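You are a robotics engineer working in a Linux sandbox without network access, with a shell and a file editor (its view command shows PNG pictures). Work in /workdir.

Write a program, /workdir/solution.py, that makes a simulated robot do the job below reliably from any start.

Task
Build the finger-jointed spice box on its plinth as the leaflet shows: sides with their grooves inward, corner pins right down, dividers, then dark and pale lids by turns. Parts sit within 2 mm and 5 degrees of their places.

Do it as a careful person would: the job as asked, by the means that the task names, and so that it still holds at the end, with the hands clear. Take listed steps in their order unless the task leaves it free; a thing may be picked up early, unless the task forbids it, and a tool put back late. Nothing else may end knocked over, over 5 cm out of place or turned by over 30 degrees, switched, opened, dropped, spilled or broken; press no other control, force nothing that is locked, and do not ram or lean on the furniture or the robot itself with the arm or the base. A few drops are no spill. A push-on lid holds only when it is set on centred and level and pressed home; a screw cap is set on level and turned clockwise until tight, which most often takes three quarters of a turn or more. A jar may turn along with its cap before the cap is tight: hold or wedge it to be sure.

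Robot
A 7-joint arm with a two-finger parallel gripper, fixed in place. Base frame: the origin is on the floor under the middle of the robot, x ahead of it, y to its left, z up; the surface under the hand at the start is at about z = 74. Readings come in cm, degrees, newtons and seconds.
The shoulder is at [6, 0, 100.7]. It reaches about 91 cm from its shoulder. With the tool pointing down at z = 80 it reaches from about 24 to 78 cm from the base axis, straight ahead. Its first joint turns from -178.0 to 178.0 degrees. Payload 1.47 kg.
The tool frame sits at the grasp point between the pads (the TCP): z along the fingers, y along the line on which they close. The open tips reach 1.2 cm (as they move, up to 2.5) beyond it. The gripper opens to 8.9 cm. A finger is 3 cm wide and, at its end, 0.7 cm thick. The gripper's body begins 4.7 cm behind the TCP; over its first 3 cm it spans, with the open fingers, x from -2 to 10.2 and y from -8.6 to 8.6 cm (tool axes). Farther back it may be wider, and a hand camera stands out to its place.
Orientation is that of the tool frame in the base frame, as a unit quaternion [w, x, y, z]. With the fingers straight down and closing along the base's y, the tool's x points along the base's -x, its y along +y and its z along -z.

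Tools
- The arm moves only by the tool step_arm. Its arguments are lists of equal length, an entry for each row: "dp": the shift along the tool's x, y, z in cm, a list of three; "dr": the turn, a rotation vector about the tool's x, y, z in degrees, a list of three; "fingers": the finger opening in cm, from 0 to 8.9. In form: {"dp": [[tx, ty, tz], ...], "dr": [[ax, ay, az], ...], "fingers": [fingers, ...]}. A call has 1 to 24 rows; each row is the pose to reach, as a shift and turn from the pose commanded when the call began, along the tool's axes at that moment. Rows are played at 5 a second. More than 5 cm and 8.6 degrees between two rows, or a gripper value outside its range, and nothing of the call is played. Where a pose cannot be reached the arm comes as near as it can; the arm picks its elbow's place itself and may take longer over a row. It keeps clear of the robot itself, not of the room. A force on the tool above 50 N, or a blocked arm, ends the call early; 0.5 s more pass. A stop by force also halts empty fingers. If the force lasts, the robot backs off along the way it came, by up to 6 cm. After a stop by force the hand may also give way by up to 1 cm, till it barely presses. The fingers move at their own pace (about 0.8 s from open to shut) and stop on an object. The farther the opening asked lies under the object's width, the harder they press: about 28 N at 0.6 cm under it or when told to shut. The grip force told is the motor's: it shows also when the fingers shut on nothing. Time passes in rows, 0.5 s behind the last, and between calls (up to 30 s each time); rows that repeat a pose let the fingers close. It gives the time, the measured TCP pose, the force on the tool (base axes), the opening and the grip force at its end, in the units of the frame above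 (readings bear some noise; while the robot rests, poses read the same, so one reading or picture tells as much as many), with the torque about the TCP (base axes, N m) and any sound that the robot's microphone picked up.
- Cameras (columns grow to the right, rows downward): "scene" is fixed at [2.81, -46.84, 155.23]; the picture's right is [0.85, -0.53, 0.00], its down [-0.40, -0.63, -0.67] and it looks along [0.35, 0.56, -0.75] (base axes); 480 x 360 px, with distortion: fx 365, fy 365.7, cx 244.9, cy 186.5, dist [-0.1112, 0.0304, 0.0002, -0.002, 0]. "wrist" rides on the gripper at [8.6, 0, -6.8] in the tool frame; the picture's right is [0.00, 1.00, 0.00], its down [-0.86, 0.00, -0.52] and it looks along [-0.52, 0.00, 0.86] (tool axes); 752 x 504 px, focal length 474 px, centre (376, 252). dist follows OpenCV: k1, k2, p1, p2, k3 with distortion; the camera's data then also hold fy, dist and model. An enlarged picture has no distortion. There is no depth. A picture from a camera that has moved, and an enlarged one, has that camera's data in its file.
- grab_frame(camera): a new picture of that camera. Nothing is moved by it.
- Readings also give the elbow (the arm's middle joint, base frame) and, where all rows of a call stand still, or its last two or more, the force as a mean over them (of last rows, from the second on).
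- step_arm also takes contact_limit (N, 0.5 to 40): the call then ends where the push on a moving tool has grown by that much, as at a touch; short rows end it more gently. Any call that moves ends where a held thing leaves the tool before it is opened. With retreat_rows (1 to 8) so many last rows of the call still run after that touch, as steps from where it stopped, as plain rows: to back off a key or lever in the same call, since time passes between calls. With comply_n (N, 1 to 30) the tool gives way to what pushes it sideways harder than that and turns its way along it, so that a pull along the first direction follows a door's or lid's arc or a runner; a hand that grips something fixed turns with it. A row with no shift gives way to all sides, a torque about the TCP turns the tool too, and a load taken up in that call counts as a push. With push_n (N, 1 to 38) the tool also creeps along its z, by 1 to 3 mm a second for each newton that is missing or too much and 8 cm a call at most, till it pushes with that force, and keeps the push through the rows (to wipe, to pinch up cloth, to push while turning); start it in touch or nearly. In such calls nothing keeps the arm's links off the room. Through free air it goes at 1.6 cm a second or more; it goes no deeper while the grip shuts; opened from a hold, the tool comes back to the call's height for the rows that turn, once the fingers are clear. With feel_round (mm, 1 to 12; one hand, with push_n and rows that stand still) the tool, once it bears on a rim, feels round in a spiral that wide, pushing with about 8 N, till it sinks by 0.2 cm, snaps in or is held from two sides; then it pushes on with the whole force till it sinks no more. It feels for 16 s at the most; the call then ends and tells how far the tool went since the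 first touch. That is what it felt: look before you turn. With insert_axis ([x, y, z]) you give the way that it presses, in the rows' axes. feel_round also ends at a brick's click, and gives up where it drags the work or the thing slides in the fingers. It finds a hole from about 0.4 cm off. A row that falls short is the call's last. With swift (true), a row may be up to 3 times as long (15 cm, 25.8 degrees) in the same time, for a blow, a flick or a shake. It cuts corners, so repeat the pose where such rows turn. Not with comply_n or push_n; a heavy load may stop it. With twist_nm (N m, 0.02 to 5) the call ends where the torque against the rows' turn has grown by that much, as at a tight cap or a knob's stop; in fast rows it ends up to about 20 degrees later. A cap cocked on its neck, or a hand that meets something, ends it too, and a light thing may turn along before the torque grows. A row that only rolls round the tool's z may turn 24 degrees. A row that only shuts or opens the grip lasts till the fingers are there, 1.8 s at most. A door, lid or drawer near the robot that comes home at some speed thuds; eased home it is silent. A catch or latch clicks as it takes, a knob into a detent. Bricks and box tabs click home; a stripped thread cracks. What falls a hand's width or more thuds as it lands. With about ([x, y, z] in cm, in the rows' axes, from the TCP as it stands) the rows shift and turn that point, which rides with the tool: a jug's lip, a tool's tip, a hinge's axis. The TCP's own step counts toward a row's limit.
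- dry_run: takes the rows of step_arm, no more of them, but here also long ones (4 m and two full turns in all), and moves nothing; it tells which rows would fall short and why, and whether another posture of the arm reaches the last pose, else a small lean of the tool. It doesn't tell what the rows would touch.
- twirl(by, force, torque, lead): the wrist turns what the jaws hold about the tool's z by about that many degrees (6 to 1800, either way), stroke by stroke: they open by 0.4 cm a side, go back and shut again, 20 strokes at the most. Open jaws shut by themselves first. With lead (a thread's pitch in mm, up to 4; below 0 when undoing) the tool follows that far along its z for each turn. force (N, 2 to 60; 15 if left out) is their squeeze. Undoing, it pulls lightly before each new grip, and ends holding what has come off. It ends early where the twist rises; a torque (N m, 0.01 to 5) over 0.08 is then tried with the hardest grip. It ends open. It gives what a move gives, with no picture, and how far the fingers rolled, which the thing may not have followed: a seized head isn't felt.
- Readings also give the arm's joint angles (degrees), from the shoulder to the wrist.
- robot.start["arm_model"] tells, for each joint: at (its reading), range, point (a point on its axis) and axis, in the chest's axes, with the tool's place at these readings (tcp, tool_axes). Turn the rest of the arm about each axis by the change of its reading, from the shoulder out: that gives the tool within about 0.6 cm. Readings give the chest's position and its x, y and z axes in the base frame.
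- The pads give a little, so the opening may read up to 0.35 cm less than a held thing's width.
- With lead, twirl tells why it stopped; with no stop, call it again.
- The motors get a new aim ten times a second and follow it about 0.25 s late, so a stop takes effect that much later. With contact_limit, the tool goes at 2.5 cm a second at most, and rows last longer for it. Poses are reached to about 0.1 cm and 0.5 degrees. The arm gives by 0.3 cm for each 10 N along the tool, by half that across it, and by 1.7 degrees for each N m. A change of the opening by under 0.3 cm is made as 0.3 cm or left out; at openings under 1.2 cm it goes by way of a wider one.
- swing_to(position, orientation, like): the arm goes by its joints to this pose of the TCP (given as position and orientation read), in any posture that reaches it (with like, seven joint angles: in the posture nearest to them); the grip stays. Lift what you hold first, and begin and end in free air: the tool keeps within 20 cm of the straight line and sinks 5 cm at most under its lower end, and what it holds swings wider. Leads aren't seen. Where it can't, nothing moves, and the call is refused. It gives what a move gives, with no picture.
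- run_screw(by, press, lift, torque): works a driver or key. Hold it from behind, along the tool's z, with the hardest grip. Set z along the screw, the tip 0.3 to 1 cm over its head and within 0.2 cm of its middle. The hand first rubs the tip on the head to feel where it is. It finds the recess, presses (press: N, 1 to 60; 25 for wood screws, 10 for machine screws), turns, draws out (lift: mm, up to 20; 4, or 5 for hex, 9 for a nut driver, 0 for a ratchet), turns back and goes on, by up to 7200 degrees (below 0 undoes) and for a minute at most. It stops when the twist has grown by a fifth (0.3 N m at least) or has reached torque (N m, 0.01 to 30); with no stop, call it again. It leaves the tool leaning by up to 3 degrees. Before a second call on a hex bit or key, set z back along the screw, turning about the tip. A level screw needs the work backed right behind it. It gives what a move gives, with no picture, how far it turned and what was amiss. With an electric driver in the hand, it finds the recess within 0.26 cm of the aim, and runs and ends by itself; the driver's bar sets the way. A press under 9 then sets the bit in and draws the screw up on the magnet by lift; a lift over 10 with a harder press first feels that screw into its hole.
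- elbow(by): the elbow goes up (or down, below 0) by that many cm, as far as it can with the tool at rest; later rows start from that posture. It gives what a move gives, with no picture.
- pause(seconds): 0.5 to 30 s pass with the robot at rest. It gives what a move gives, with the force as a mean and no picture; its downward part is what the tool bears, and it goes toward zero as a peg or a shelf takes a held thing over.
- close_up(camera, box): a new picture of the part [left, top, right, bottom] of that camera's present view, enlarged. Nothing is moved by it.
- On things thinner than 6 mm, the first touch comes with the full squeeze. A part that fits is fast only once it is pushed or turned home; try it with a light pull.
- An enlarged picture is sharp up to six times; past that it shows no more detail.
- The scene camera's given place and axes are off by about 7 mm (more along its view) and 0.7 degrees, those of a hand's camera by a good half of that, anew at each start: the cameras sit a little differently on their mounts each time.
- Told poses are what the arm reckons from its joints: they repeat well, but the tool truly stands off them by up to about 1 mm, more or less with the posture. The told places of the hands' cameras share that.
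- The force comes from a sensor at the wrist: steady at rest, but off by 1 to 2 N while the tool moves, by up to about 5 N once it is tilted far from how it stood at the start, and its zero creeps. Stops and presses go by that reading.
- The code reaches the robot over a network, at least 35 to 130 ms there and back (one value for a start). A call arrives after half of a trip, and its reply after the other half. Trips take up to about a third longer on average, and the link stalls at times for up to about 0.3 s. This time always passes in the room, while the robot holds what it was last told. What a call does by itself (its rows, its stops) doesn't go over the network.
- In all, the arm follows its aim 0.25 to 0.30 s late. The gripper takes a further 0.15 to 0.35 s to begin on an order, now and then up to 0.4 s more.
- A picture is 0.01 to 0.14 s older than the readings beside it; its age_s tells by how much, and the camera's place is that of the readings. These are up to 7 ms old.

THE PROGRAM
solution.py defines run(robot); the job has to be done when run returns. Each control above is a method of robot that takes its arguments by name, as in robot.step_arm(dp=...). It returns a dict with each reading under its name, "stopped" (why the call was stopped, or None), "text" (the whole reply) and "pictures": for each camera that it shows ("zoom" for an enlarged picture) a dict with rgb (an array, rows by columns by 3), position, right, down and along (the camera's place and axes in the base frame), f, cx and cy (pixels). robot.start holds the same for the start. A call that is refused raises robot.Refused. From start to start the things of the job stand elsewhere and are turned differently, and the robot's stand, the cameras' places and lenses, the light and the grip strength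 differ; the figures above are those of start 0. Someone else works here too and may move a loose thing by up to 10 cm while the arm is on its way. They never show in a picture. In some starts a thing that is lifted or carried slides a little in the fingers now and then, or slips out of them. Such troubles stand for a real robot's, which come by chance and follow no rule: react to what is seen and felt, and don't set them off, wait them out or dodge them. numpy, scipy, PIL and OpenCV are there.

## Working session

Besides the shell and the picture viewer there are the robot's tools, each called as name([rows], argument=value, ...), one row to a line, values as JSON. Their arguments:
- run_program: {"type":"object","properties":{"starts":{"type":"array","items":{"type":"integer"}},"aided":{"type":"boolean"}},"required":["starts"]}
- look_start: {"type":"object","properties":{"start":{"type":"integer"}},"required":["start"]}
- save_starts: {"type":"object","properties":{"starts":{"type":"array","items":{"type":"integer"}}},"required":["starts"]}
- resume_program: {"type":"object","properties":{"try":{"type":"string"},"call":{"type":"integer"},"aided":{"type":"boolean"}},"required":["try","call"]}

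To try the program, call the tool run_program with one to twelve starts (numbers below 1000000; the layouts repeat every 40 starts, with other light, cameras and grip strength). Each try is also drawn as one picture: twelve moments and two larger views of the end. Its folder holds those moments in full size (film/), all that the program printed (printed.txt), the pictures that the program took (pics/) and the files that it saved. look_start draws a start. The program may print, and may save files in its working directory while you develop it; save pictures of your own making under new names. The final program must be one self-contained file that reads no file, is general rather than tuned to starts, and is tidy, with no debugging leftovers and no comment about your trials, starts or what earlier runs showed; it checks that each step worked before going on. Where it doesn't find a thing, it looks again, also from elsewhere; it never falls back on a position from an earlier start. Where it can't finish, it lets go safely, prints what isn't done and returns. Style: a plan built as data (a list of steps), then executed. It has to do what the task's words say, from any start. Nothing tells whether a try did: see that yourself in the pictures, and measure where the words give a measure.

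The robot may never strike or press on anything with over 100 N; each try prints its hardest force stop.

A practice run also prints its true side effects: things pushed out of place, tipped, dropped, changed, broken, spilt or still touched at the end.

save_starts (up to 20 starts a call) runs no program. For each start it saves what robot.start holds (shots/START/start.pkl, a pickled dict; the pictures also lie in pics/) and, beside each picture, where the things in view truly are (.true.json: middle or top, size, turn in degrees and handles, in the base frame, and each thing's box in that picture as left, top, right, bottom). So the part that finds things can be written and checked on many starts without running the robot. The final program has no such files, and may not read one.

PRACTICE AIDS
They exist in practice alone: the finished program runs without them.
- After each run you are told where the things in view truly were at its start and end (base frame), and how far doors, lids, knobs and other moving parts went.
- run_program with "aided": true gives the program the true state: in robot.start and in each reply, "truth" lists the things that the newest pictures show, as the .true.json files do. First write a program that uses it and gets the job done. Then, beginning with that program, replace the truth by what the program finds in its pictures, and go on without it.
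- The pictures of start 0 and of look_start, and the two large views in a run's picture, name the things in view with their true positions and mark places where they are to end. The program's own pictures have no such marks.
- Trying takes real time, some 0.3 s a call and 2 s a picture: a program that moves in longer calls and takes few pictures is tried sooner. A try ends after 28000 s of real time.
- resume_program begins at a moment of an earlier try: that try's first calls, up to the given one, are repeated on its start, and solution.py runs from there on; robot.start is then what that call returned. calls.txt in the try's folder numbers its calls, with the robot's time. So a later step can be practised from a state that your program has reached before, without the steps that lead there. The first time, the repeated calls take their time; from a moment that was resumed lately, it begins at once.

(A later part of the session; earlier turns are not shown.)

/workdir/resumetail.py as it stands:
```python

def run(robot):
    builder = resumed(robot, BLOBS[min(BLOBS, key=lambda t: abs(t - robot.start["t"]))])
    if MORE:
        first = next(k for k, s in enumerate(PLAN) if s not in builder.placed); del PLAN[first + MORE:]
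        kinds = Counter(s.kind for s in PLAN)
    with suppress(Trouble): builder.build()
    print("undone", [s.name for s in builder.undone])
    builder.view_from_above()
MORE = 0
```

```bash
cd /workdir && wc -l src/*.py && ls && cat build.py ed.py
```

```text
   81 src/a_geom.py
  233 src/b_shapes.py
  251 src/c_fit.py
  230 src/d_find.py
  144 src/e_arm.py
  165 src/f_grasp.py
  242 src/g_survey.py
  467 src/h_job.py
 1813 total
base.py
build.py
dev.py
devtail.py
droptest.py
e1.py
e2.py
e3.py
e4.py
e5.py
ed.py
entrytest.py
forcedrag.py
inject.py
leantest.py
lg.sh
mont.py
o0.txt
o1.txt
o8.txt
o9.txt
one.py
pics
pk.py
prof.py
resumetail.py
runs
shots
show.py
solution.py
solution_final_backup.py
spreadtest.py
src
src_v1
src_v2
start0
summ.py
t1.py
t10.py
t11.py
t12.py
t13.py
t14.py
t15.py
t16.py
t17.py
t18.py
t19.py
t2.py
t20.py
t21.py
t22.py
t23.py
t24.py
t25.py
t26.py
t27.py
t28.py
t29.py
t3.py
t30.py
t31.py
t32.py
t32b.py
t33.py
t34.py
t35.py
t36.py
t36b.py
t37.py
t38.py
t39.py
t4.py
t40.py
t41.py
t42.py
t43.py
t44.py
t45.py
t46.py
t47.py
t5.py
t6.py
t7.py
t8.py
t9.py
tdump.py
tiptest.py
tracktest.py
two.py
import glob,sys,re,base64,zlib
src=''.join(open(f).read() for f in sorted(glob.glob('/workdir/src/[a-z]_*.py')))
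if 'final' in sys.argv:
    src=''.join(l for l in src.splitlines(True) if not l.rstrip().endswith('#D'))
else:
    src+=open('/workdir/devtail.py').read()
    if 'resume' in sys.argv:   # build.py resume RUN N [RUN N ...]
        args=[a for a in sys.argv[2:] if not a.endswith('.py')]; blobs={}
        for run,n in zip(args[::2],map(int,args[1::2])):
            d=sorted(glob.glob(f'/workdir/runs/{run}*'))[-1]
            t=[float(l.split()[-1]) for l in open(d+'/log.txt') if l.startswith('==')]
            blobs[t[n]]=base64.b64encode(zlib.compress(open(f'{d}/state_{n:02d}.pk','rb').read())).decode()
            calls=[l.split() for l in open(d+'/calls.txt') if l[0].isdigit()]
            print(d, 'call', [c for c in calls if float(c[1])<=t[n]+.04][-2:])
        src+=f"\nBLOBS={blobs!r}\n"+open('/workdir/resumetail.py').read()
    for a in sys.argv:
        if a.endswith('.py') and a!=sys.argv[0]: src+=open(a).read()
open('/workdir/solution.py','w').write(src)
compile(src,'s','exec'); print(len(src.splitlines()),'lines')
def sub(f,a,b):
    f='/workdir/src/'+[x for x in __import__('os').listdir('/workdir/src') if x.startswith(f+'_')][0] if len(f)==1 else f
    s=open(f).read(); assert s.count(a)==1,(f,a,s.count(a)); open(f,'w').write(s.replace(a,b))
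```

```bash
cd /workdir && cat src/a_geom.py src/b_shapes.py src/c_fit.py
```

```text
"""Builds the finger-jointed spice box: sides, corner pins, dividers and lids.

Every part is found by fitting a model of its edges to pictures of the hand camera, measured
again in the fingers, put in by feel and checked by sight. Lengths are in cm, angles in degrees.
"""
import itertools
import math
from collections import Counter
from contextlib import suppress
from dataclasses import dataclass, field
from functools import cache, cached_property

import cv2
import numpy as np
from scipy import ndimage
from scipy.spatial.transform import Rotation

UP = np.array([0.0, 0.0, 1.0])


# ---------------------------------------------------------------- poses

def turn(rotvec):
    return Rotation.from_rotvec(rotvec, degrees=True).as_matrix()


def rotvec(matrix):
    return Rotation.from_matrix(matrix).as_rotvec(degrees=True)


def wrap(angle):
    return (angle + 180.0) % 360.0 - 180.0


def heading(vector):
    return math.degrees(math.atan2(vector[1], vector[0]))


def unit(v):
    return v / np.maximum(np.linalg.norm(v, axis=-1, keepdims=True), 1e-9)


class Pose:
    """A rigid frame: origin p, and axes in the columns of R."""

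    def __init__(self, p=(0, 0, 0), R=np.eye(3)):
        self.p, self.R = np.array(p, float), np.array(R, float)

    @classmethod
    def flat(cls, x, y, z, yaw=0.0):
        return cls((x, y, z), turn((0, 0, yaw)))

    def __matmul__(self, other):
        return Pose(self.p + self.R @ other.p, self.R @ other.R)

    def __call__(self, points):
        return np.asarray(points, float) @ self.R.T + self.p

    @property
    def inv(self):
        back = np.linalg.inv(self.R)
        return Pose(-back @ self.p, back)

    @property
    def yaw(self):
        return heading(self.R[:, 0])

    def shifted(self, by):
        return Pose(self.p + by, self.R)

    def about(self, point):
        """The same turn, made about this point and not about the origin."""
        return Pose(point - self.R @ point, self.R)

    def is_near(self, other):
        return np.linalg.norm(self.p - other.p) < 3 and np.linalg.norm(self.R - other.R) < 0.3

    def offset_from(self, other):
        """Shift and turn that lead from other to this pose, in other's axes."""
        step = other.inv @ self
        return step.p, rotvec(step.R)


# ---------------------------------------------------------------- what the things look like

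COLOURS = {                                  # lit from above, in shade, and with glare
    "mat": ((90, 140, 140), (52, 82, 82), (130, 180, 180)),
    "dark": ((42, 43, 46), (18, 16, 14), (66, 68, 78)),
    "walnut": ((131, 106, 87), (95, 76, 62), (160, 132, 111)),
    "pine": ((221, 198, 162), (150, 125, 96), (240, 236, 230)),
    "beech": ((240, 185, 130), (105, 72, 44), (170, 122, 80)),
    "brass": ((131, 107, 39), (60, 50, 20), (170, 140, 60)),
    "blue": ((106, 140, 182), (72, 87, 100), (150, 175, 205)),
}
MATERIALS = list(COLOURS)
DARK = MATERIALS.index("dark")
PALETTE = np.array(list(COLOURS.values()), float)
EDGE, HOLE, FLANK = range(3)
CHAMFER = 0.06


def block(x, y, z):
    """A box from three ranges; a single number stands for a range about zero."""
    spans = [(-s / 2, s / 2) if np.isscalar(s) else s for s in (x, y, z)]
    return np.array(spans, float).T


def surface(box, spacing=1.5):
    """Points spread over the faces of a box."""
    axes = [np.linspace(a, b, 2 + int((b - a) / spacing)) for a, b in box.T]
    points = np.array(list(itertools.product(*axes)))
    return points[np.isclose(points[:, None], box).any((1, 2))]


class Shape:
    """Solid boxes, which hide things, and points along the edges, which are looked for in pictures.

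    An edge point is a row of: place, direction, the normals of its two faces, radius, kind, material.
    """

    def __init__(self):
        self.boxes, self.box_material, self.edges = np.zeros((0, 2, 3)), np.zeros(0, int), np.zeros((0, 15))

    def _edges(self, place, along, a, b, radius, kind, material):
        columns = [np.broadcast_to(v, place.shape) for v in (place, along, a, b)]
        tail = np.broadcast_to([radius, kind, MATERIALS.index(material)], (len(place), 3))
        self.edges = np.vstack([self.edges, np.hstack(columns + [tail])])

    def solid(self, material, boxes):
        self.boxes = np.concatenate([self.boxes, boxes])
        self.box_material = np.append(self.box_material, [MATERIALS.index(material)] * len(boxes))
        return self

    @cached_property
    def corners(self):
        return np.array(list(itertools.product(*zip(self.boxes.min((0, 1)), self.boxes.max((0, 1))))))

    @cached_property
    def middle(self):
        return self.corners.mean(0)

    @cached_property
    def size(self):
        return np.ptp(self.corners, axis=0)

    def contains(self, points):
        inside = (points[:, None] > self.boxes[:, 0]) & (points[:, None] < self.boxes[:, 1])
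        return inside.all(2).any(1)

    def board(self, material, boxes, chamfer=CHAMFER, spacing=0.25):
        """Boxes that join to one piece, with the outer edges of that piece."""
        self.solid(material, boxes)
        axes = np.eye(3)
        for box, k, i, j in itertools.product(boxes, range(3), (0, 1), (0, 1)):
            u, v, length = (k + 1) % 3, (k + 2) % 3, box[1, k] - box[0, k]
            count = max(4, round(length / spacing))
            place = np.zeros((count, 3))
            place[:, k] = box[0, k] + length * (np.arange(count) + 1) / (count + 1)
            place[:, u], place[:, v] = box[i, u], box[j, v]
            a, b = axes[u] * (2 * i - 1), axes[v] * (2 * j - 1)
            covered = [self.contains(place + 0.01 * d) for d in (a + b, a - b, b - a)]
            self._edges(place[~np.any(covered, 0)], axes[k], a, b, chamfer, EDGE, material)
        return self

    def _ring(self, centre, radius, count):
        angle = np.arange(count) * 2 * np.pi / count
        out = np.column_stack([np.cos(angle), np.sin(angle), np.zeros(count)])
        return np.array(centre) + radius * out, np.cross(UP, out), out

    def holes(self, material, centres, radius):
        for centre in centres:
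            place, along, out = self._ring(centre, radius, 24)
            self._edges(place, along, UP, -out, 0.0, HOLE, material)
        return self

    def rod(self, material, radius, low, high, chamfer=0.0, rims=(1,)):
        """An upright cylinder on the shape's axis; rims tells which of its ends are free."""
        self.solid(material, [block(1.6 * radius, 1.6 * radius, (low, high))])
        z = np.arange(low + 0.2, high - 0.15, 0.25)
        for side in (-1, 1):
            self._edges(z[:, None] * UP, side * UP, UP, UP, radius, FLANK, material)
        for end in rims:
            place, along, out = self._ring((0, 0, high if end > 0 else low), radius, 32)
            self._edges(place, along, end * UP, out, chamfer, EDGE, material)
        return self


WALL, HEIGHT, PLY = 1.4, 6.0, 0.5            # thickness and height of a side, thickness of a divider
LENGTH, WIDTH, BAY = 24.3, 13.2, 5.5         # the box from outside, and the pitch of its bays
GROOVE, GROOVE_DEPTH, JOINT_DEPTH, BORE = 0.62, 0.4, 1.44, 0.362
FLOOR, LEDGE = 0.5, 2.3                      # the raised floor over the ledge, the ledge over the bench
RACK_TOP = 1.8
CORNER = np.array([LENGTH - WALL, WIDTH - WALL]) / 2
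CORNERS = [(sx * CORNER[0], sy * CORNER[1]) for sx in (1, -1) for sy in (1, -1)]
CROSSINGS = (-BAY, 0.0, BAY)
PIN_LENGTH, PIN_HEAD, SHANK = 8.5, 1.6, 0.285
LID_TOP, LID_PLUG, KNOB, KNOB_TOP = 1.3, 0.6, 0.79, 3.25


def between(half, cuts):
    """The stretches of a length that remain between grooves or slots."""
    marks = [-half] + [c + s * GROOVE / 2 for c in cuts for s in (-1, 1)] + [half]
    return list(zip(marks[::2], marks[1::2]))


def side_shape(length, grooves, fingers):
    """x runs along a side, y points out of its grooved face, z up from its foot."""
    half, back = length / 2 - JOINT_DEPTH, WALL / 2 - GROOVE_DEPTH
    boxes = [block(2 * half, (-WALL / 2, back), (0, HEIGHT))]
    boxes += [block(span, (back, WALL / 2), (0, HEIGHT)) for span in between(half, grooves)]
    boxes += [block(span, WALL, z) for z in fingers for span in ((half, length / 2), (-length / 2, -half))]
    bores = [(s * (length - WALL) / 2, 0, fingers[-1][1]) for s in (-1, 1)]
    return Shape().board("pine", boxes).holes("pine", bores, BORE)


def divider_shape(length, height, slots, slotted, whole):
    boxes = [block(length, PLY, whole)] + [block(span, PLY, slotted) for span in between(length / 2, slots)]
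    return Shape().board("beech", boxes)


def pin_shape():
    neck = PIN_LENGTH - PIN_HEAD
    shape = Shape().rod("brass", 0.11, 0, 0.3, rims=(-1,)).rod("brass", SHANK, 0.45, neck, rims=(-1,))
    return shape.rod("brass", 0.55, neck, PIN_LENGTH - 0.12, rims=(-1,)).rod("brass", 0.43, PIN_LENGTH - 0.12, PIN_LENGTH)


def lid_shape(material):
    shape = Shape().board(material, [block(10.8, 5.4, (LID_PLUG, LID_TOP))], 0.08)
    shape.solid(material, [block(10.16, 4.76, (0, LID_PLUG))])
    return shape.rod("beech", KNOB, LID_TOP, KNOB_TOP, 0.16)


def plinth_shape():
    """The origin lies on the ledge that the sides stand on, x runs along the box."""
    shape = Shape().board("dark", [block(30.03, 18.98, (-LEDGE, -0.88))], 0.0, 0.5)
    shape.board("walnut", [block(25.5, 14.4, (-0.88, 0))], spacing=0.5)
    shape.edges = shape.edges[shape.edges[:, [8, 11]].max(1) > 0.5]
    shape.solid("walnut", [block(21.4, 10.3, (0, FLOOR))])
    return shape.holes("walnut", [(x, y, 0) for x, y in CORNERS], BORE)


def leaflet_shape():
    """The room that the leaning leaflet takes up; the origin is the middle of its foot edge."""
    steps = np.arange(0, 27, 3.0)
    return Shape().solid("pine", [block(43.0, (-20.0, -z / 2), (z, z + 3)) for z in steps])


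def hand_shape(width):
    """The fingers at this opening, a little oversize, in the tool's frame."""
    tip = finger_tip(width) + 0.1
    tiers = ((3.2, 0.85, tip), (2.6, 1.7, tip - 0.7), (3.2, 3.0, tip - 3.6))
    return Shape().solid("dark", [block(across, sorted((s * width / 2, s * (width / 2 + thick))), (-4.7, end))
                                  for across, thick, end in tiers for s in (-1, 1)])


def finger_tip(width):
    """How far the fingers reach beyond the grasp point; they swing on an arc."""
    return 2.63 - 0.0255 * (width - 1.85) ** 2


SHAPES = {
    "long side": side_shape(LENGTH, CROSSINGS, ((0, 1.16), (2.44, 3.56), (4.84, HEIGHT))),
    "short side": side_shape(WIDTH, (0.0,), ((1.24, 2.36), (3.64, 4.76))),
    "long divider": divider_shape(22.1, 4.7, CROSSINGS, (2.3, 4.7), (0, 2.3)),
    "cross divider": divider_shape(11.0, 5.5, (0.0,), (0, 2.4), (2.4, 5.5)),
    "pin": pin_shape(),
    "dark lid": lid_shape("walnut"),
    "pale lid": lid_shape("pine"),
    "plinth": plinth_shape(),
    "leaflet": leaflet_shape(),
    "bench": Shape().solid("mat", [block(400.0, 400.0, (-10.0, 0.0))]),
    "rack": Shape().solid("dark", [block(27.0, 5.7, (-0.4, 1.4))]),         # a stand's share for one part
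    "small rack": Shape().solid("dark", [block(13.2, 4.8, (-0.4, 1.4))]),
    "pin block": Shape().solid("dark", [block(4.2, 4.2, (-0.6, 3.0))]),
    "mat": Shape(),
    "robot": Shape().solid("pine", [block(15.0, 15.0, (-30.0, 8.0))]),
}


@dataclass(eq=False)
class Body:
    kind: str
    pose: Pose
    shape: Shape = None
    riders: list = field(default_factory=list)      # the bodies that move with it
    stand: "Body" = None                            # where a part stood at first

    def __post_init__(self):
        self.shape = self.shape or SHAPES[self.kind]

    def put(self, pose):
        for rider in self.riders:
            rider.pose = pose @ self.pose.inv @ rider.pose
        self.pose = pose

    @property
    def middle(self):
        return self.pose(self.shape.middle)

    def distance_from(self, pose):
        """How far its farthest corner is from where it would be at that pose."""
        return np.linalg.norm(self.pose(self.shape.corners) - pose(self.shape.corners), axis=1).max()


def clearance(points, bodies):
    """The least distance from the points to the bodies, if that is small; below zero inside them."""
    least = 9.0
    for body in bodies:
        local = (points - body.pose.p) @ body.pose.R
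        local = local[(np.abs(local - body.shape.middle) < body.shape.size / 2 + 3).all(1), None]
        if len(local):
            outside = np.maximum(body.shape.boxes[:, 0] - local, local - body.shape.boxes[:, 1])
            least = (np.linalg.norm(np.maximum(outside, 0), axis=2) + np.minimum(outside.max(2), 0)).min(initial=least)
    return least


# ---------------------------------------------------------------- fitting models to pictures

def camera_of(picture):
    axes = np.column_stack([picture[k] for k in ("right", "down", "along")])
    return Pose(picture["position"], Rotation.from_matrix(axes).as_matrix())


class View:
    """A picture of the hand camera, with the tool's pose and opening at that moment."""

    def __init__(self, picture, tool, width, mount):
        self.rgb = picture["rgb"]
        self.smooth = cv2.GaussianBlur(self.rgb.astype(np.float32), (0, 0), 0.7)
        self.f, self.centre = picture["f"], np.array([picture["cx"], picture["cy"]]) - 0.5
        self.told, self.tool, self.mount = camera_of(picture), tool, mount
        self.hand = Body("hand", tool, hand_shape(width))
        self.truth = getattr(View, "truth", None)  #D

    @cached_property
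    def materials(self):
        """For each pixel the material nearest in colour, taking the mat as the white balance."""
        colour = self.smooth + 8.0
        red, green, blue = np.moveaxis(colour, -1, 0)
        teal = (green > 1.25 * red) & (blue < 1.15 * green) & (green > 50)
        if teal.mean() < 0.03:
            return np.full(teal.shape, -1)
        expected = np.minimum((PALETTE + 8.0) * np.median(colour[teal], 0) / (PALETTE[0, 0] + 8.0), 260.0)
        weights = np.array([[1, -1, 0], [0, -1, 1], [0, 0.22, 0]], np.float32).T
        features, samples = np.log(colour) @ weights, np.log(expected.reshape(-1, 3)) @ weights
        return (np.square(samples).sum(1) - 2 * features @ samples.T).argmin(-1) // PALETTE.shape[1]

    @property
    def camera(self):
        return self.told @ self.mount.pose

    def project(self, points):
        local = self.camera.inv(points)
        return self.centre + self.f * local[..., :2] / np.maximum(local[..., 2:], 0.1)

    def shows(self, pixels, margin=0):
        size = np.array(self.rgb.shape[1::-1])
        return ((pixels >= margin) & (pixels < size - 1 - margin)).all(-1)

    def has(self, material, points):
        """Whether the material shows at any of these points."""
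        columns, rows = np.round(self.project(points)).astype(int).T
        return MATERIALS.index(material) in self.materials[rows, columns]

    def colours(self, pixels):
        grid = pixels.reshape(-1, pixels.shape[-2], 2).astype(np.float32)
        found = cv2.remap(self.smooth, grid, None, cv2.INTER_LINEAR, borderMode=cv2.BORDER_REPLICATE)
        return found.reshape(pixels.shape[:-1] + (3,))


def cast(origin, targets, bodies):
    """For rays from origin through targets: the distance to the first body hit, and its material."""
    rays = unit(targets - origin)
    nearest, material = np.full(len(rays), np.inf), np.zeros(len(rays), int)
    for body in bodies:
        middle = body.middle - origin
        near = np.nonzero(middle @ middle - (rays @ middle) ** 2 < body.shape.size @ body.shape.size / 4)[0]
        if not len(near):
            continue
        local = rays[near] @ body.pose.R
        local[np.abs(local) < 1e-9] = 1e-9
        t = (body.shape.boxes - body.pose.inv(origin))[None] / local[:, None, None]
        enter, leave = t.min(2).max(2), t.max(2).min(2)
        enter[(enter > leave) | (enter < 0)] = np.inf
        first = enter.min(1)
        closer = first < nearest[near]
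        nearest[near[closer]] = first[closer]
        material[near[closer]] = body.shape.box_material[enter.argmin(1)[closer]]
    return nearest, material


@dataclass
class Outline:
    """The edge points of a body that one view shows, and where the picture has them."""
    body: Body
    view: View
    local: np.ndarray       # in the body's frame
    normal: np.ndarray      # in the picture, away from the body
    contrast: np.ndarray    # the change of colour to expect along the normal
    weight: np.ndarray
    lengthwise: np.ndarray  # whether the edge runs along the body
    seen: np.ndarray = None
    found: np.ndarray = None

    def pixels(self):
        return self.view.project(self.body.pose(self.local))

    def search(self, reach):
        """Looks for each edge within reach pixels along its normal."""
        steps = np.arange(-reach - 1.5, reach + 1.6, 0.5)
        start, along = self.pixels(), self.normal[:, ::-1] * (1, -1)
        lines = start[:, None] + steps[:, None] * self.normal[:, None]
        colours = sum(self.view.colours(lines + k * along[:, None]) for k in (-1, 0, 1)) / 3
        profile = np.einsum("nsc,nc->ns", colours, self.contrast)
        slope, steps = (profile[:, 3:] - profile[:, :-3]) / 1.5, steps[:-3] + 0.75
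        mid = slope[:, 1:-1]
        peaks = np.where((mid >= slope[:, :-2]) & (mid > slope[:, 2:]), mid, 0)
        best = (peaks * np.exp(-0.5 * (steps[1:-1] / reach) ** 2)).argmax(1)
        rows = np.arange(len(best))
        before, top, after = (slope[rows, best + k] for k in range(3))
        shift = steps[best + 1] + 0.25 * (before - after) / np.minimum(before - 2 * top + after, -1e-6)
        self.found = peaks[rows, best] > 3.0
        self.seen = start + np.where(self.found, shift, 0)[:, None] * self.normal

    def misses(self):
        return ((self.seen - self.pixels()) * self.normal).sum(1)


def outline(body, view, scene):
    """Works out which edges of a body show in a view, and against what."""
    e, eye = body.shape.edges, view.camera.p
    place, along, a, b = e[:, 0:3], e[:, 3:6], e[:, 6:9], e[:, 9:12]
    radius, kind, material = e[:, 12:13], e[:, 13], e[:, 14].astype(int)
    ray = unit(place - body.pose.inv(eye))
    face_a, face_b = -(ray * a).sum(1), -(ray * b).sum(1)
    crease = (face_a > 0) & (face_b > 0) & (kind != FLANK)
    up = body.pose.R[2]
    top_a, top_b = (a @ up > 0.7) & (face_a > 0.2), (b @ up > 0.7) & (face_b > 0.2)
    keep = np.where(crease | (kind == HOLE), top_a | top_b, (face_a > 0) | (face_b > 0)) | (kind == FLANK)
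    out = unit(np.cross(along, ray))
    away = np.where(crease[:, None], np.where(top_a[:, None], b, a), a + b)
    out[(kind != FLANK) & ((out * away).sum(1) < 0)] *= -1
    inset = np.where(((out * a).sum(1) < (out * b).sum(1))[:, None], a, b)
    inset = np.where(crease[:, None], (a + b) / 2, inset)
    local = np.where((kind == FLANK)[:, None], place + radius * out, place - radius * inset)
    keep &= np.linalg.norm(np.cross(along, ray), axis=1) > 0.25
    keep &= view.shows(view.project(body.pose(local)), 4)
    local, out, along, kind, material, crease = (v[keep] for v in (local, out, along, kind, material, crease))

    points, out = body.pose(local), out @ body.pose.R.T
    depth = np.linalg.norm(points - eye, axis=1)
    others = [other for other in scene if other is not body] + [view.hand]
    gap = out * (0.04 + 2.5 * depth[:, None] / view.f)
    behind, backdrop = cast(eye, points + gap, others + [body])
    hidden = cast(eye, points + 0.3 * gap, [body])[0] < depth - 0.6
    for probe in (points + gap, points - gap):
        hidden |= cast(eye, probe, others)[0] < depth - 0.25
    alike = crease | (kind == HOLE) | (backdrop == material)
    on_top = (top_a | top_b)[keep] & (kind != FLANK)
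    contrast, shadow = PALETTE[backdrop, 0] - PALETTE[material, 1 - on_top], unit(PALETTE[backdrop, 0])
    darkening = (unit(contrast) * shadow).sum(1)
    by_hue = (backdrop == 0) & (darkening > 0) & (material != DARK)     # else a shadow would pass for the edge
    contrast = unit(contrast) - shadow * (darkening * by_hue)[:, None]
    contrast[alike] = -1
    contrast[~alike & np.isinf(behind) & (unit(points - eye)[:, 2] > -0.4)] = 1        # the room is lighter than a shaded face
    weight = np.where(kind == HOLE, 1.0, np.where(alike, on_top * np.where(crease, 0.3, 0.8), 1.0))
    pixels = view.project(points)
    tangent = unit(view.project(points + 0.01 * along @ body.pose.R.T) - pixels)
    normal = tangent[:, ::-1] * (1, -1)
    normal[((view.project(points + 0.01 * out) - pixels) * normal).sum(1) < 0] *= -1
    lengthwise = np.abs(along[:, body.shape.size.argmax()]) > 0.99
    use = ~hidden & (weight > 0) & ~(crease & (material == DARK))
    return Outline(body, view, local[use], normal[use], unit(contrast[use]), weight[use], lengthwise[use])


def jacobian(line, frame):
    """How far the outline's points move along their normals as frame shifts and turns about itself."""
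    camera, points = line.view.camera, line.body.pose(line.local)
    c = camera.inv(points)
    slope = np.column_stack([line.normal, -(line.normal * c[:, :2]).sum(1) / c[:, 2]]) * line.view.f / c[:, 2:]
    slope = slope @ camera.R.T @ frame.R
    return np.hstack([slope, np.radians(np.cross(frame.inv(points), slope))])


def fit(free, views, scene=(), reaches=(8, 5, 3, 2)):
    """Moves the free bodies till their edges lie on those in the views.

    free maps a body (or the camera's mount) to how far it may be off along and about its own axes.
    Returns, for each body, the share of its edges that the pictures confirm.
    """
    bodies = list(free)
    shown = list(dict.fromkeys(b for body in bodies for b in [body] + body.riders if len(b.shape.boxes)))
    scene = list(dict.fromkeys(shown + list(scene)))
    priors = [body.pose for body in bodies]
    stiffness = np.concatenate([1 / np.maximum(free[body], 1e-4) ** 2 for body in bodies])
    for reach in reaches:
        lines = [outline(body, view, scene) for body in shown if len(body.shape.edges) for view in views]
        lines = [line for line in lines if len(line.local)]
        for line in lines:
            line.search(reach)
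        for scale in (reach / 2, reach / 3, reach / 4):
            strayed = np.concatenate([np.concatenate(b.pose.offset_from(p)) for b, p in zip(bodies, priors)])
            matrix, pull = np.diag(stiffness), -stiffness * strayed
            for line in lines:
                miss, rows = line.misses(), np.zeros((len(line.local), len(stiffness)))
                for k, body in enumerate(bodies):
                    if line.body is body or line.body in body.riders:
                        rows[:, 6 * k:6 * k + 6] = jacobian(line, body.pose)
                    elif body.kind == "mount":
                        rows[:, 6 * k:6 * k + 6] = -jacobian(line, line.view.camera)
                weight = line.weight * line.found / (1 + (miss / scale) ** 2) ** 2
                matrix += rows.T @ (rows * weight[:, None])
                pull += rows.T @ (weight * miss)
            for body, step in zip(bodies, np.linalg.solve(matrix, pull).reshape(-1, 6)):
                body.put(body.pose @ Pose(step[:3], turn(step[3:])))
    return {body: confirmed([line for line in lines if line.body is body]) for body in shown}


def confirmed(lines):
    """The share of a body's edges that were found in place; edges along it and across it count alike."""
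    if not lines:
        return 0.0
    weight = np.concatenate([line.weight for line in lines])
    lengthwise = np.concatenate([line.lengthwise for line in lines])
    good = weight * np.concatenate([line.found & (np.abs(line.misses()) < 1.5) for line in lines])
    groups = [(good[group].sum(), weight[group].sum()) for group in (lengthwise, ~lengthwise)]
    return sum(g / max(w, 5.0) for g, w in groups) / max(sum(min(w / 5.0, 1.0) for _, w in groups), 1.0)


def refit(part, frame, freedom, views, scene, reaches=(14, 8, 5, 3, 2), starts=(Pose(),)):
    """Fits a part that moves with frame, from several starts in that frame. Returns the best support and pose."""
    results = []
    for start in starts:
        copy = Body(part.kind, part.pose)
        carrier = Body("frame", frame, Shape(), riders=[copy])
        carrier.put(frame @ start)
        results.append((fit({carrier: freedom}, views, [b for b in scene if b is not part], reaches)[copy], copy.pose))
    return max(results, key=lambda result: result[0])


def swung(pin, pads, view):
    """The pose of a pin that may have swung between the pads. It mirrors the room, so its round end is looked for."""
    leans = np.arange(-14, 14, 0.2)
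    poses = [pads @ Pose(R=turn((0, lean, 0))) @ pads.inv @ pin for lean in leans]
    ends = np.array([pose((0, 0, 0.45)) for pose in poses])
    pixels, radii = view.project(ends), SHANK * view.f / view.camera.inv(ends)[:, 2]
    angles = np.radians(heading(pixels[-1] - pixels[0]) + np.linspace(-50, 50, 15))
    arc = np.column_stack([np.cos(angles), np.sin(angles)])
    inner, outer = (np.log(view.colours(pixels[:, None] + (radii + aside)[:, None, None] * arc) + 20) for aside in (-1.2, 1.2))
    steps = np.linalg.norm(outer - inner, axis=2)
    passed = np.maximum.accumulate(steps[:, 6:9].mean(1))           # what lies beyond an edge is not the pin
    scores = np.sqrt(steps[5:]).mean(1) ** 2 - 1.5 * passed[:-5]
    best = 5 + scores.argmax()
    log("  lean", leans[best], scores.max())  #D
    return poses[best] if abs(leans[best]) > 1.3 and scores.max() > 0.12 else pin


def fit_mount(mount, target, views):
    """Fits the camera's mount and a level target together, starting from what each view tells by itself."""
    freedom, starts = (1, 1, 1, 0, 0, 2), [Pose((x, y, 0)) for x in (-1, 0, 1) for y in (-1, 0, 1)]
    places = [refit(target, target.pose, freedom, [view], [], starts=starts)[1].p for view in views]
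    rows = np.vstack([np.hstack([np.eye(3), -view.camera.R]) for view in views] + [0.2 * np.eye(6)[3:]])
    place, shift = np.linalg.lstsq(rows, np.concatenate(places + [np.zeros(3)]), rcond=None)[0].reshape(2, 3)
    target.pose, mount.pose = Pose(place, target.pose.R), mount.pose @ Pose(shift)
    return fit({target: freedom, mount: (0.3, 0.3, 0.4, 0.4, 0.4, 0.4)}, views, (), (12, 8, 5, 3, 2, 2))[target]
```

```bash
cd /workdir && cat src/d_find.py src/e_arm.py
```

```text
# ---------------------------------------------------------------- finding things from scratch

CELL, MAP_CELLS = 0.25, 340
PROOF = {"pin": 0.35}           # the share of its edges that a thing must show, where it is not the usual one


def spot(view, z, patches, turns, count):
    """The best places on the level z for a pattern of (material, length, width, weight, y) patches."""
    camera = view.camera
    middle = camera.p + camera.R[:, 2] * (z - camera.p[2]) / min(camera.R[2, 2], -0.5)
    ticks = (np.arange(MAP_CELLS) - MAP_CELLS // 2) * CELL
    grid = middle * (1, 1, 0) + np.stack(np.broadcast_arrays(ticks, ticks[:, None], z), -1)
    pixels = np.clip(view.project(grid), -9, 9999).astype(np.float32)
    maps = {material: cv2.remap((view.materials == MATERIALS.index(material)).astype(np.float32),
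                                pixels, None, cv2.INTER_LINEAR) for material, *_ in patches}
    half = math.ceil(max(math.hypot(p[1], p[2] + 2 * abs(p[4])) for p in patches) / 2 / CELL) + 1
    span = np.arange(-half, half + 1) * CELL
    scores = np.zeros((len(turns), MAP_CELLS, MAP_CELLS), np.float32)
    for score, yaw in zip(scores, np.radians(turns)):
        u = span * math.cos(yaw) + span[:, None] * math.sin(yaw)
        v = span[:, None] * math.cos(yaw) - span * math.sin(yaw)
        for name, seen in maps.items():
            kernel = np.zeros(u.shape, np.float32)
            for material, length, width, weight, y in patches:
                if material == name:
                    inside = np.clip(0.5 + np.minimum(length / 2 - np.abs(u), width / 2 - np.abs(v - y)) / CELL, 0, 1)
                    kernel += weight * inside / inside.sum()
            score += cv2.filter2D(seen, -1, kernel, borderType=cv2.BORDER_CONSTANT)
    best = scores.max(0)
    rows, columns = np.nonzero((best == ndimage.maximum_filter(best, 9)) & (best > 0.35))
    order = np.argsort(-best[rows, columns])[:count]
    return [Pose.flat(*grid[r, c], turns[scores[:, r, c].argmax()]) for r, c in zip(rows[order], columns[order])]


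def face(material, length, width, rim=1.5):
    """The pattern of a rectangle of one material that ends where it should."""
    share = length * width / ((length + 2 * rim) * (width + 2 * rim))
    return [(material, length, width, 1 / (1 - share), 0), (material, length + 2 * rim, width + 2 * rim, -1 / (1 - share), 0)]


@dataclass
class Look:
    """One way in which a thing shows from above."""
    patches: list
    top: float              # the height of the pattern over the bench
    below: Pose             # the thing's frame, from the middle of the pattern
    turn_step: float
    stand: str              # what it stands in or on


def upright(material, length, width, height, foot, turn_step, stand="mat"):
    return Look(face(material, length, width), foot + height, Pose((0, 0, -height)), turn_step, stand)


LOOKS = {
    "plinth": [upright("walnut", 25.5, 14.4, 0.0, LEDGE, 3)],
    "long side": [upright("pine", LENGTH, WALL, HEIGHT, 0.4, 2, "rack")],
    "short side": [upright("pine", 12.4, WALL, HEIGHT, 0.4, 3, "rack")],
    "long divider": [upright("beech", 22.1, PLY, 4.7, 0.4, 1.5, "rack")],
    "cross divider": [upright("beech", 11.0, PLY, 5.5, 0.4, 3, "small rack")],
    "pin": [upright("brass", 1.0, 1.0, PIN_LENGTH, 0.6, 180, "pin block")],
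    "dark lid": [upright("walnut", 10.8, 5.4, LID_TOP, 0.0, 4)],
    "pale lid": [upright("pine", 10.8, 5.4, LID_TOP, 0.0, 4)],
}
LEAFLET_FOOT = [("pine", 42.0, 1.2, 3.0, -1.0), ("pine", 50.0, 1.2, -3.0, -1.0), ("mat", 42.0, 2.0, 0.5, 1.5)]


def sightings(kind, view, bench, known, count):
    """Up to count things of this kind that the view shows whole, apart from the known ones."""
    found, eye = [], view.camera.p
    for look in LOOKS[kind]:
        for pose in spot(view, bench + look.top, look.patches, np.arange(0, 180, look.turn_step), 16):
            if len(found) == count:
                break
            probes = pose([(x, y, 0) for x in (-0.7, 0, 0.7) for y in (-0.8, -0.4, 0, 0.4, 0.8)])
            if cast(eye, probes, list(known) + found)[0].min() < np.linalg.norm(pose.p - eye) + 1.5:
                continue
            tries = {}
            for aside in (0.0, -0.6, 0.6):
                body = Body(kind, pose @ Pose((0, aside, 0)) @ look.below)
                body.stand = Body(look.stand, body.pose)
                body.riders = [body.stand]
                tries[body] = fit({body: (1, 1, 0.1 if known else 1, 0, 0, 3)}, [view], known, (9, 5, 3, 2))[body]
                body.riders = []
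            body = max(tries, key=tries.get)
            corners = body.pose(body.shape.corners * (0.85, 0.85, 1))
            whole = view.shows(view.project(corners)).all() and (not known or np.isinf(cast(eye, corners, [view.hand])[0]).all())
            if whole and tries[body] > PROOF.get(kind, 0.78):
                found.append(body)
    return found


def face_grooves(side, view):
    """Turns the model of a side about if its grooves, which show as dark notches, are on the other face."""
    grooves = CROSSINGS if side.kind == "long side" else (0.0,)
    top = HEIGHT if side.pose.R[2, 2] > 0 else 0.0
    pixels = view.project(side.pose([[(x, y, top) for x in grooves] for y in (0.5, -0.5)]))
    front, back = view.colours(pixels).sum(2)[:, view.shows(pixels).all(0)]
    if front.sum() > back.sum():
        side.pose = side.pose @ Pose.flat(0, 0, 0, 180)


# ---------------------------------------------------------------- finding a part in any attitude

ANY_WAY, LEVEL = (0.5, 0.5, 0.5, 5, 5, 5), (0.5, 0.5, 0.5, 0, 0, 5)
WARM = [MATERIALS.index(material) for material in ("walnut", "pine", "beech", "brass")]
SQUARE = Rotation.create_group("O")         # the attitudes in which a box stands level


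class Clues:
    """Where a view shows a material that no known body accounts for (1), and where it does not (-1)."""
    COARSE = 4

    def __init__(self, view, material, scene):
        self.view, (height, width) = view, view.materials.shape
        pixels = np.mgrid[1.5:height:self.COARSE, 1.5:width:self.COARSE][::-1].transpose(1, 2, 0)
        targets = self.point(pixels.reshape(-1, 2), 1.0)
        depth, known = (v.reshape(pixels.shape[:2]) for v in cast(view.camera.p, targets, scene + [view.hand]))
        printed = cast(view.camera.p, targets, [b for b in scene if b.kind in ("leaflet", "robot")])[0]
        unclear = ndimage.binary_dilation((known == material) | np.isfinite(printed).reshape(known.shape))
        wooden = ndimage.binary_dilation(np.isin(known, WARM))
        self.depth, unclear, wooden = (v.repeat(self.COARSE, 0).repeat(self.COARSE, 1)[:height, :width] for v in (depth, unclear, wooden))
        cases = [unclear, view.materials == material, ~np.isin(view.materials, WARM), wooden]
        self.sign = np.select(cases, [0, 1, -1, -0.3], 0.7).astype(np.float32)

    def point(self, pixels, depth):
        rays = np.column_stack([(pixels - self.view.centre) / self.view.f, np.ones(len(pixels))])
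        return self.view.camera(rays * depth)

    def patches(self, z, least):
        """The places on the level z of the patches that are bigger than least, the biggest first."""
        mask = cv2.morphologyEx((self.sign == 1).astype(np.uint8), cv2.MORPH_OPEN, np.ones((3, 3)))
        _, _, stats, middles = cv2.connectedComponentsWithStats(mask)
        eye, areas = self.view.camera.p, stats[1:, cv2.CC_STAT_AREA]
        rays = self.point(middles[1:], 1.0) - eye
        places = eye + rays * (z - eye[2]) / rays[:, 2:]
        return [places[k] for k in np.argsort(-areas) if areas[k] * ((eye[2] - z) / self.view.f) ** 2 > least]

    def agreement(self, points, normals, areas):
        """For each row of surface points, the area that shows on the material less the area that shows off it."""
        rays = points - self.view.camera.p.astype(np.float32)
        distance = np.linalg.norm(rays, axis=-1)
        pixels = self.view.project(points)
        u, v = np.moveaxis(np.clip(pixels + 0.5, 0, np.array(self.sign.shape[::-1]) - 1).astype(int), -1, 0)
        sign = np.where(self.view.shows(pixels) & (distance < self.depth[v, u] + 0.7), self.sign[v, u], -0.1)
        return (sign * np.maximum(-(rays * normals).sum(-1) / distance, 0)) @ areas


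def skin(shape, count=120):
    """Points spread at random over a shape's surface, from its middle, with their normals and areas."""
    chance, sizes = np.random.default_rng(0), shape.boxes[:, 1] - shape.boxes[:, 0]
    faces = sizes.prod(1, keepdims=True) / sizes
    box, axis = np.divmod(chance.choice(faces.size, 20 * count, p=faces.ravel() / faces.sum()), 3)
    share, side = chance.random((len(box), 3)), chance.integers(2, size=len(box))
    share[np.arange(len(box)), axis] = side
    points, normals = shape.boxes[box, 0] + share * sizes[box], np.eye(3)[axis] * (2 * side[:, None] - 1)
    outer = np.nonzero(~shape.contains(points + 0.01 * normals))[0]
    area = 2 * faces.sum() * len(outer) / len(box)
    return points[outer[:count]] - shape.middle, normals[outer[:count]], np.full(count, area / count)


def rough_pose(shape, clues, line, seed):
    """The pose near a line at which a shape best fills the patches that the views show."""
    chance, (points, normals, areas) = np.random.default_rng(seed), skin(shape)
    middles = np.linspace(*line, 8000) + chance.normal(size=(8000, 3)) * np.minimum(shape.size.max() / 8, 2.5)
    turns = Rotation.random(len(middles), random_state=seed)
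    if seed % 2:
        turns = Rotation.from_rotvec(np.outer(chance.random(len(turns)), np.pi * UP)) * SQUARE[chance.integers(24, size=len(turns))]
    for spread in np.geomspace(1.0, 0.06, 14):
        axes = turns.as_matrix().transpose(0, 2, 1)
        placed, facing = middles[:, None] + points @ axes, normals @ axes
        order = np.argsort(-sum(clue.agreement(placed, facing, areas) for clue in clues))
        parents = np.tile(order[:40], 15)
        noise = chance.normal(size=(len(parents), 6)) * spread * chance.random((len(parents), 1))
        noise[:40] = 0
        middles = middles[parents] + 1.2 * noise[:, :3]
        turns = turns[parents] * Rotation.from_rotvec(noise[:, 3:] * np.where(shape.size < shape.size.max(), 0.25, 0.7))
    return Pose(middles[0] - turns[0].apply(shape.middle), turns[0].as_matrix())


def exact_poses(kind, pose, views, scene):
    """Fits a part's edges from a rough pose, each way up. Yields the support and the pose."""
    for flip in np.vstack([np.zeros(3), 180 * np.eye(3)]):
        trial = Body(kind, pose @ Pose(R=turn(flip)).about(SHAPES[kind].middle))
        yield refit(trial, Pose(trial.middle), ANY_WAY, views, scene, (12, 8, 5, 3, 2))


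def levelled(pose, point):
    """The pose, tipped about a point till it stands on the face that is nearest to level."""
    axis = np.abs(pose.R[2]).argmax()
    return Pose(R=Rotation.align_vectors(UP, pose.R[:, axis] * np.sign(pose.R[2, axis]))[0].as_matrix()).about(point) @ pose


def identify(kind, views, scene, bench, line, likely):
    """The part of this kind that the views show near a line, or at the likely pose; None if they show none."""
    shape = SHAPES[kind]
    alike = [bench] + [body for body in scene if body.shape.box_material[0] == shape.box_material[0]]
    clues = [Clues(view, shape.box_material[0], scene) for view in views]
    guesses = [rough_pose(shape, clues, line, seed) for seed in range(4)] + ([likely] if likely else [])
    points, normals, areas = skin(shape, 400)

    def merit(result):
        support, pose = result
        placed = pose(points + shape.middle)
        filled = sum(clue.agreement(placed, normals @ pose.R.T, areas) for clue in clues) / (len(clues) * areas.sum() / 4)
        afloat = min(abs(clearance(placed, scene + [bench])), 1.0)
        expected = bool(likely) and pose.is_near(likely)
        return support + filled / 2 - 0.15 * afloat + 0.08 * expected - 2 * (clearance(placed, alike) < -0.4)

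    results = [result for guess in guesses for result in exact_poses(kind, guess, views, scene)]
    log("  identify", [(round(float(r[0]), 2), round(float(merit(r) - r[0]), 2)) for r in (max(results[k:k + 4], key=merit) for k in range(0, len(results), 4))])  #D
    support, pose = max(results, key=merit)
    if support < 0.6 or merit((support, pose)) < 0.7:
        return None
    if kind == "pin":
        pose = max((pose @ Pose.flat(0, 0, 0, spin) for spin in range(0, 360, 3)), key=lambda twin: twin.R[2, 0])
    part, standing = Body(kind, pose), abs(pose.R[2, 2]) > 0.99
    if np.abs(pose.R[2]).max() > 0.99:
        level = Body(kind, levelled(pose, part.middle))
        level_support, level_pose = refit(level, Pose(level.middle), LEVEL, views, scene, (8, 5, 3, 2))
        log("  level", support, level_support, np.degrees(np.arccos(min(np.abs(pose.R[2]).max(), 1))))  #D
        if level_support > support - (0.2 if kind == "pin" and standing else 0.03):
            part.pose = level_pose
    if kind.endswith("side") and standing:
        face_grooves(part, views[0])
    if kind.endswith("side") and likely and part.pose.R[:, 0] @ likely.R[:, 0] < 0:     # it looks the same upside down
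        part.pose = part.pose @ Pose(R=turn((0, 180, 0))).about(shape.middle)
    return part


# ---------------------------------------------------------------- the arm

SHOULDER = np.array([6.0, 0.0, 100.7])
WRIST_BACK, WRIST_ASIDE, ARM_SPAN = 24.7, 7.6, 64.9
DOWN = np.diag([-1.0, 1.0, -1.0])
WIDE_OPEN = 8.9
GIVE = np.array([0.015, 0.015, 0.03])       # cm for each newton along the tool's axes
PLUMB = -31.0                               # the lean at which the hand camera looks straight down


class Trouble(Exception):
    """Something did not go as it should; the step is taken up again."""


class OutOfReach(Trouble):
    """The arm has run out of reach in the posture that it is in."""


def pointing(yaw, lean=0.0):
    """The tool's axes when the camera looks along yaw; a lean below zero lifts the camera."""
    return turn((0, 0, yaw)) @ turn((0, -lean, 0)) @ DOWN


def bearing(pose):
    """The hand's yaw from the arm's direction. The last joint has its stop near 0 and 360."""
    return (heading(pose.R[:, 1]) - 90 - heading(pose.p - SHOULDER)) % 360


def spare_reach(pose):
    axis = pose.R[:, 2]
    wrist = pose.p - WRIST_BACK * axis - SHOULDER
    return ARM_SPAN - math.hypot(wrist @ axis, np.linalg.norm(np.cross(wrist, axis)) - WRIST_ASIDE)


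def within_reach(pose, spare):
    """The pose, drawn in toward the robot as far as need be."""
    inward = 0.25 * unit((SHOULDER - pose.p) * (1, 1, 0))
    return next((near for near in (pose.shifted(k * inward) for k in range(200)) if spare_reach(near) > spare), pose)


def path(start, end, stride):
    """Poses along a straight line; the hand turns the way that keeps the last joint off its stop."""
    def state(pose):
        level = turn((0, 0, 90 - heading(pose.R[:, 1]))) @ pose.R @ DOWN
        return np.concatenate([pose.p, [bearing(pose)], rotvec(level)])

    first, last = state(start), state(end)
    for count in itertools.count(max(1, math.ceil(np.linalg.norm(end.p - start.p) / stride))):
        poses = [Pose(s[:3], turn((0, 0, s[3] + heading(s[:3] - SHOULDER))) @ turn(s[4:]) @ DOWN)
                 for s in np.linspace(first, last, count + 1)]
        if all(np.trace(a.R.T @ b.R) > 1 + 2 * math.cos(math.radians(8)) for a, b in zip(poses, poses[1:])):
            return poses[1:]


class Arm:
    """Moves the tool in the base frame, and keeps track of the pose that is commanded."""

    def __init__(self, robot):
        self.robot, self.state = robot, robot.start
        self.aim, self.opening = self.tool, WIDE_OPEN
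        self.mount, self.seats = Body("mount", Pose(), Shape()), []

    @property
    def tool(self):
        w, x, y, z = self.state["orientation"]
        return Pose(self.state["position"], Rotation.from_quat((x, y, z, w)).as_matrix())

    @property
    def width(self):
        return self.state["width"]

    @property
    def force(self):
        return np.array(self.state["contact_force"])

    def play(self, poses, **options):
        """Runs through the poses. Returns whether a touch ended it early."""
        for first in range(0, len(poses), 24):
            rows, before = poses[first:first + 24], self.force
            shifts, turns = zip(*(pose.offset_from(self.aim) for pose in rows))
            try:
                self.state = self.robot.step_arm(dp=np.array(shifts).tolist(), dr=np.array(turns).tolist(),
                                                 fingers=[min(self.opening, WIDE_OPEN)] * len(rows), **options)
            except self.robot.Refused as refusal:
                raise Trouble(str(refusal)) from refusal
            if "heard" in self.state["text"]: log("  SOUND", self.state["text"].split("heard")[1][:40].replace("\n", " "))  #D
            if self.state["stopped"]: log("  STOP", self.state["stopped"][:40], self.force, self.width)  #D
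            if "as much as was asked" in (self.state["stopped"] or ""):
                way, tool = unit(rows[-1].p - self.aim.p), self.tool
                pushed = tool.p - tool.R @ (GIVE * (tool.R.T @ (self.force - before)))
                on_line = self.aim.p + way * ((pushed - self.aim.p) @ way)
                self.aim = Pose(on_line if math.dist(on_line, pushed) < 0.1 else pushed, self.aim.R)      # it may have given way
                return True
            if self.state["stopped"] or "out of reach" in self.state["text"]:
                self.aim = self.tool
                raise Trouble(self.state["stopped"]) if self.state["stopped"] else OutOfReach("a pose was out of reach")
            self.aim = rows[-1]
        return False

    def route(self, stops, stride):
        """The poses on the way through the stops, ending with a short rest."""
        poses = [self.aim]
        for stop in stops:
            poses += path(poses[-1], stop, stride)
        return poses[1:] + poses[-1:] * 2

    def move(self, *stops, stride=4.5):
        self.play(self.route(stops, stride))

    def wait(self, seconds):
        self.state = self.robot.pause(seconds=seconds)

    def feel(self, goal, stride, limit=5.0):
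        """Goes straight toward goal. Returns whether it touched something on the way."""
        return self.play(path(self.aim, goal, stride), contact_limit=limit)

    def grip(self, opening):
        self.opening = opening
        self.play([self.aim])

    def swing(self, pose):
        """Goes to pose in the posture with the elbow up if it can, which also renews the commanded pose."""
        x, y, z, w = Rotation.from_matrix(pose.R).as_quat()
        like = [heading(pose.p - SHOULDER), 0, 0, 110, 0, 70, 180 - bearing(pose)]
        with suppress(self.robot.Refused):
            self.state = self.robot.swing_to(position=pose.p.tolist(), orientation=[w, x, y, z], like=like)
            self.aim = self.tool if self.state["stopped"] else pose
            log("  swing", self.state["joint angles"], self.state["stopped"], (self.tool.p - pose.p))  #D
        self.move(pose)

    def look(self):
        """A view from the hand camera, whose told place is steadier than the tool's own reading."""
        reply = self.robot.grab_frame(camera="wrist")
        View.truth = reply.get("truth")  #D
        picture = reply["pictures"]["wrist"]
        self.seats.append(self.tool.inv @ camera_of(picture))
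        return View(picture, camera_of(picture) @ self.seat.inv, self.width, self.mount)

    @property
    def seat(self):
        """The camera's told place on the tool."""
        return Pose(np.mean([s.p for s in self.seats], 0), Rotation.from_matrix([s.R for s in self.seats]).mean().as_matrix())
```

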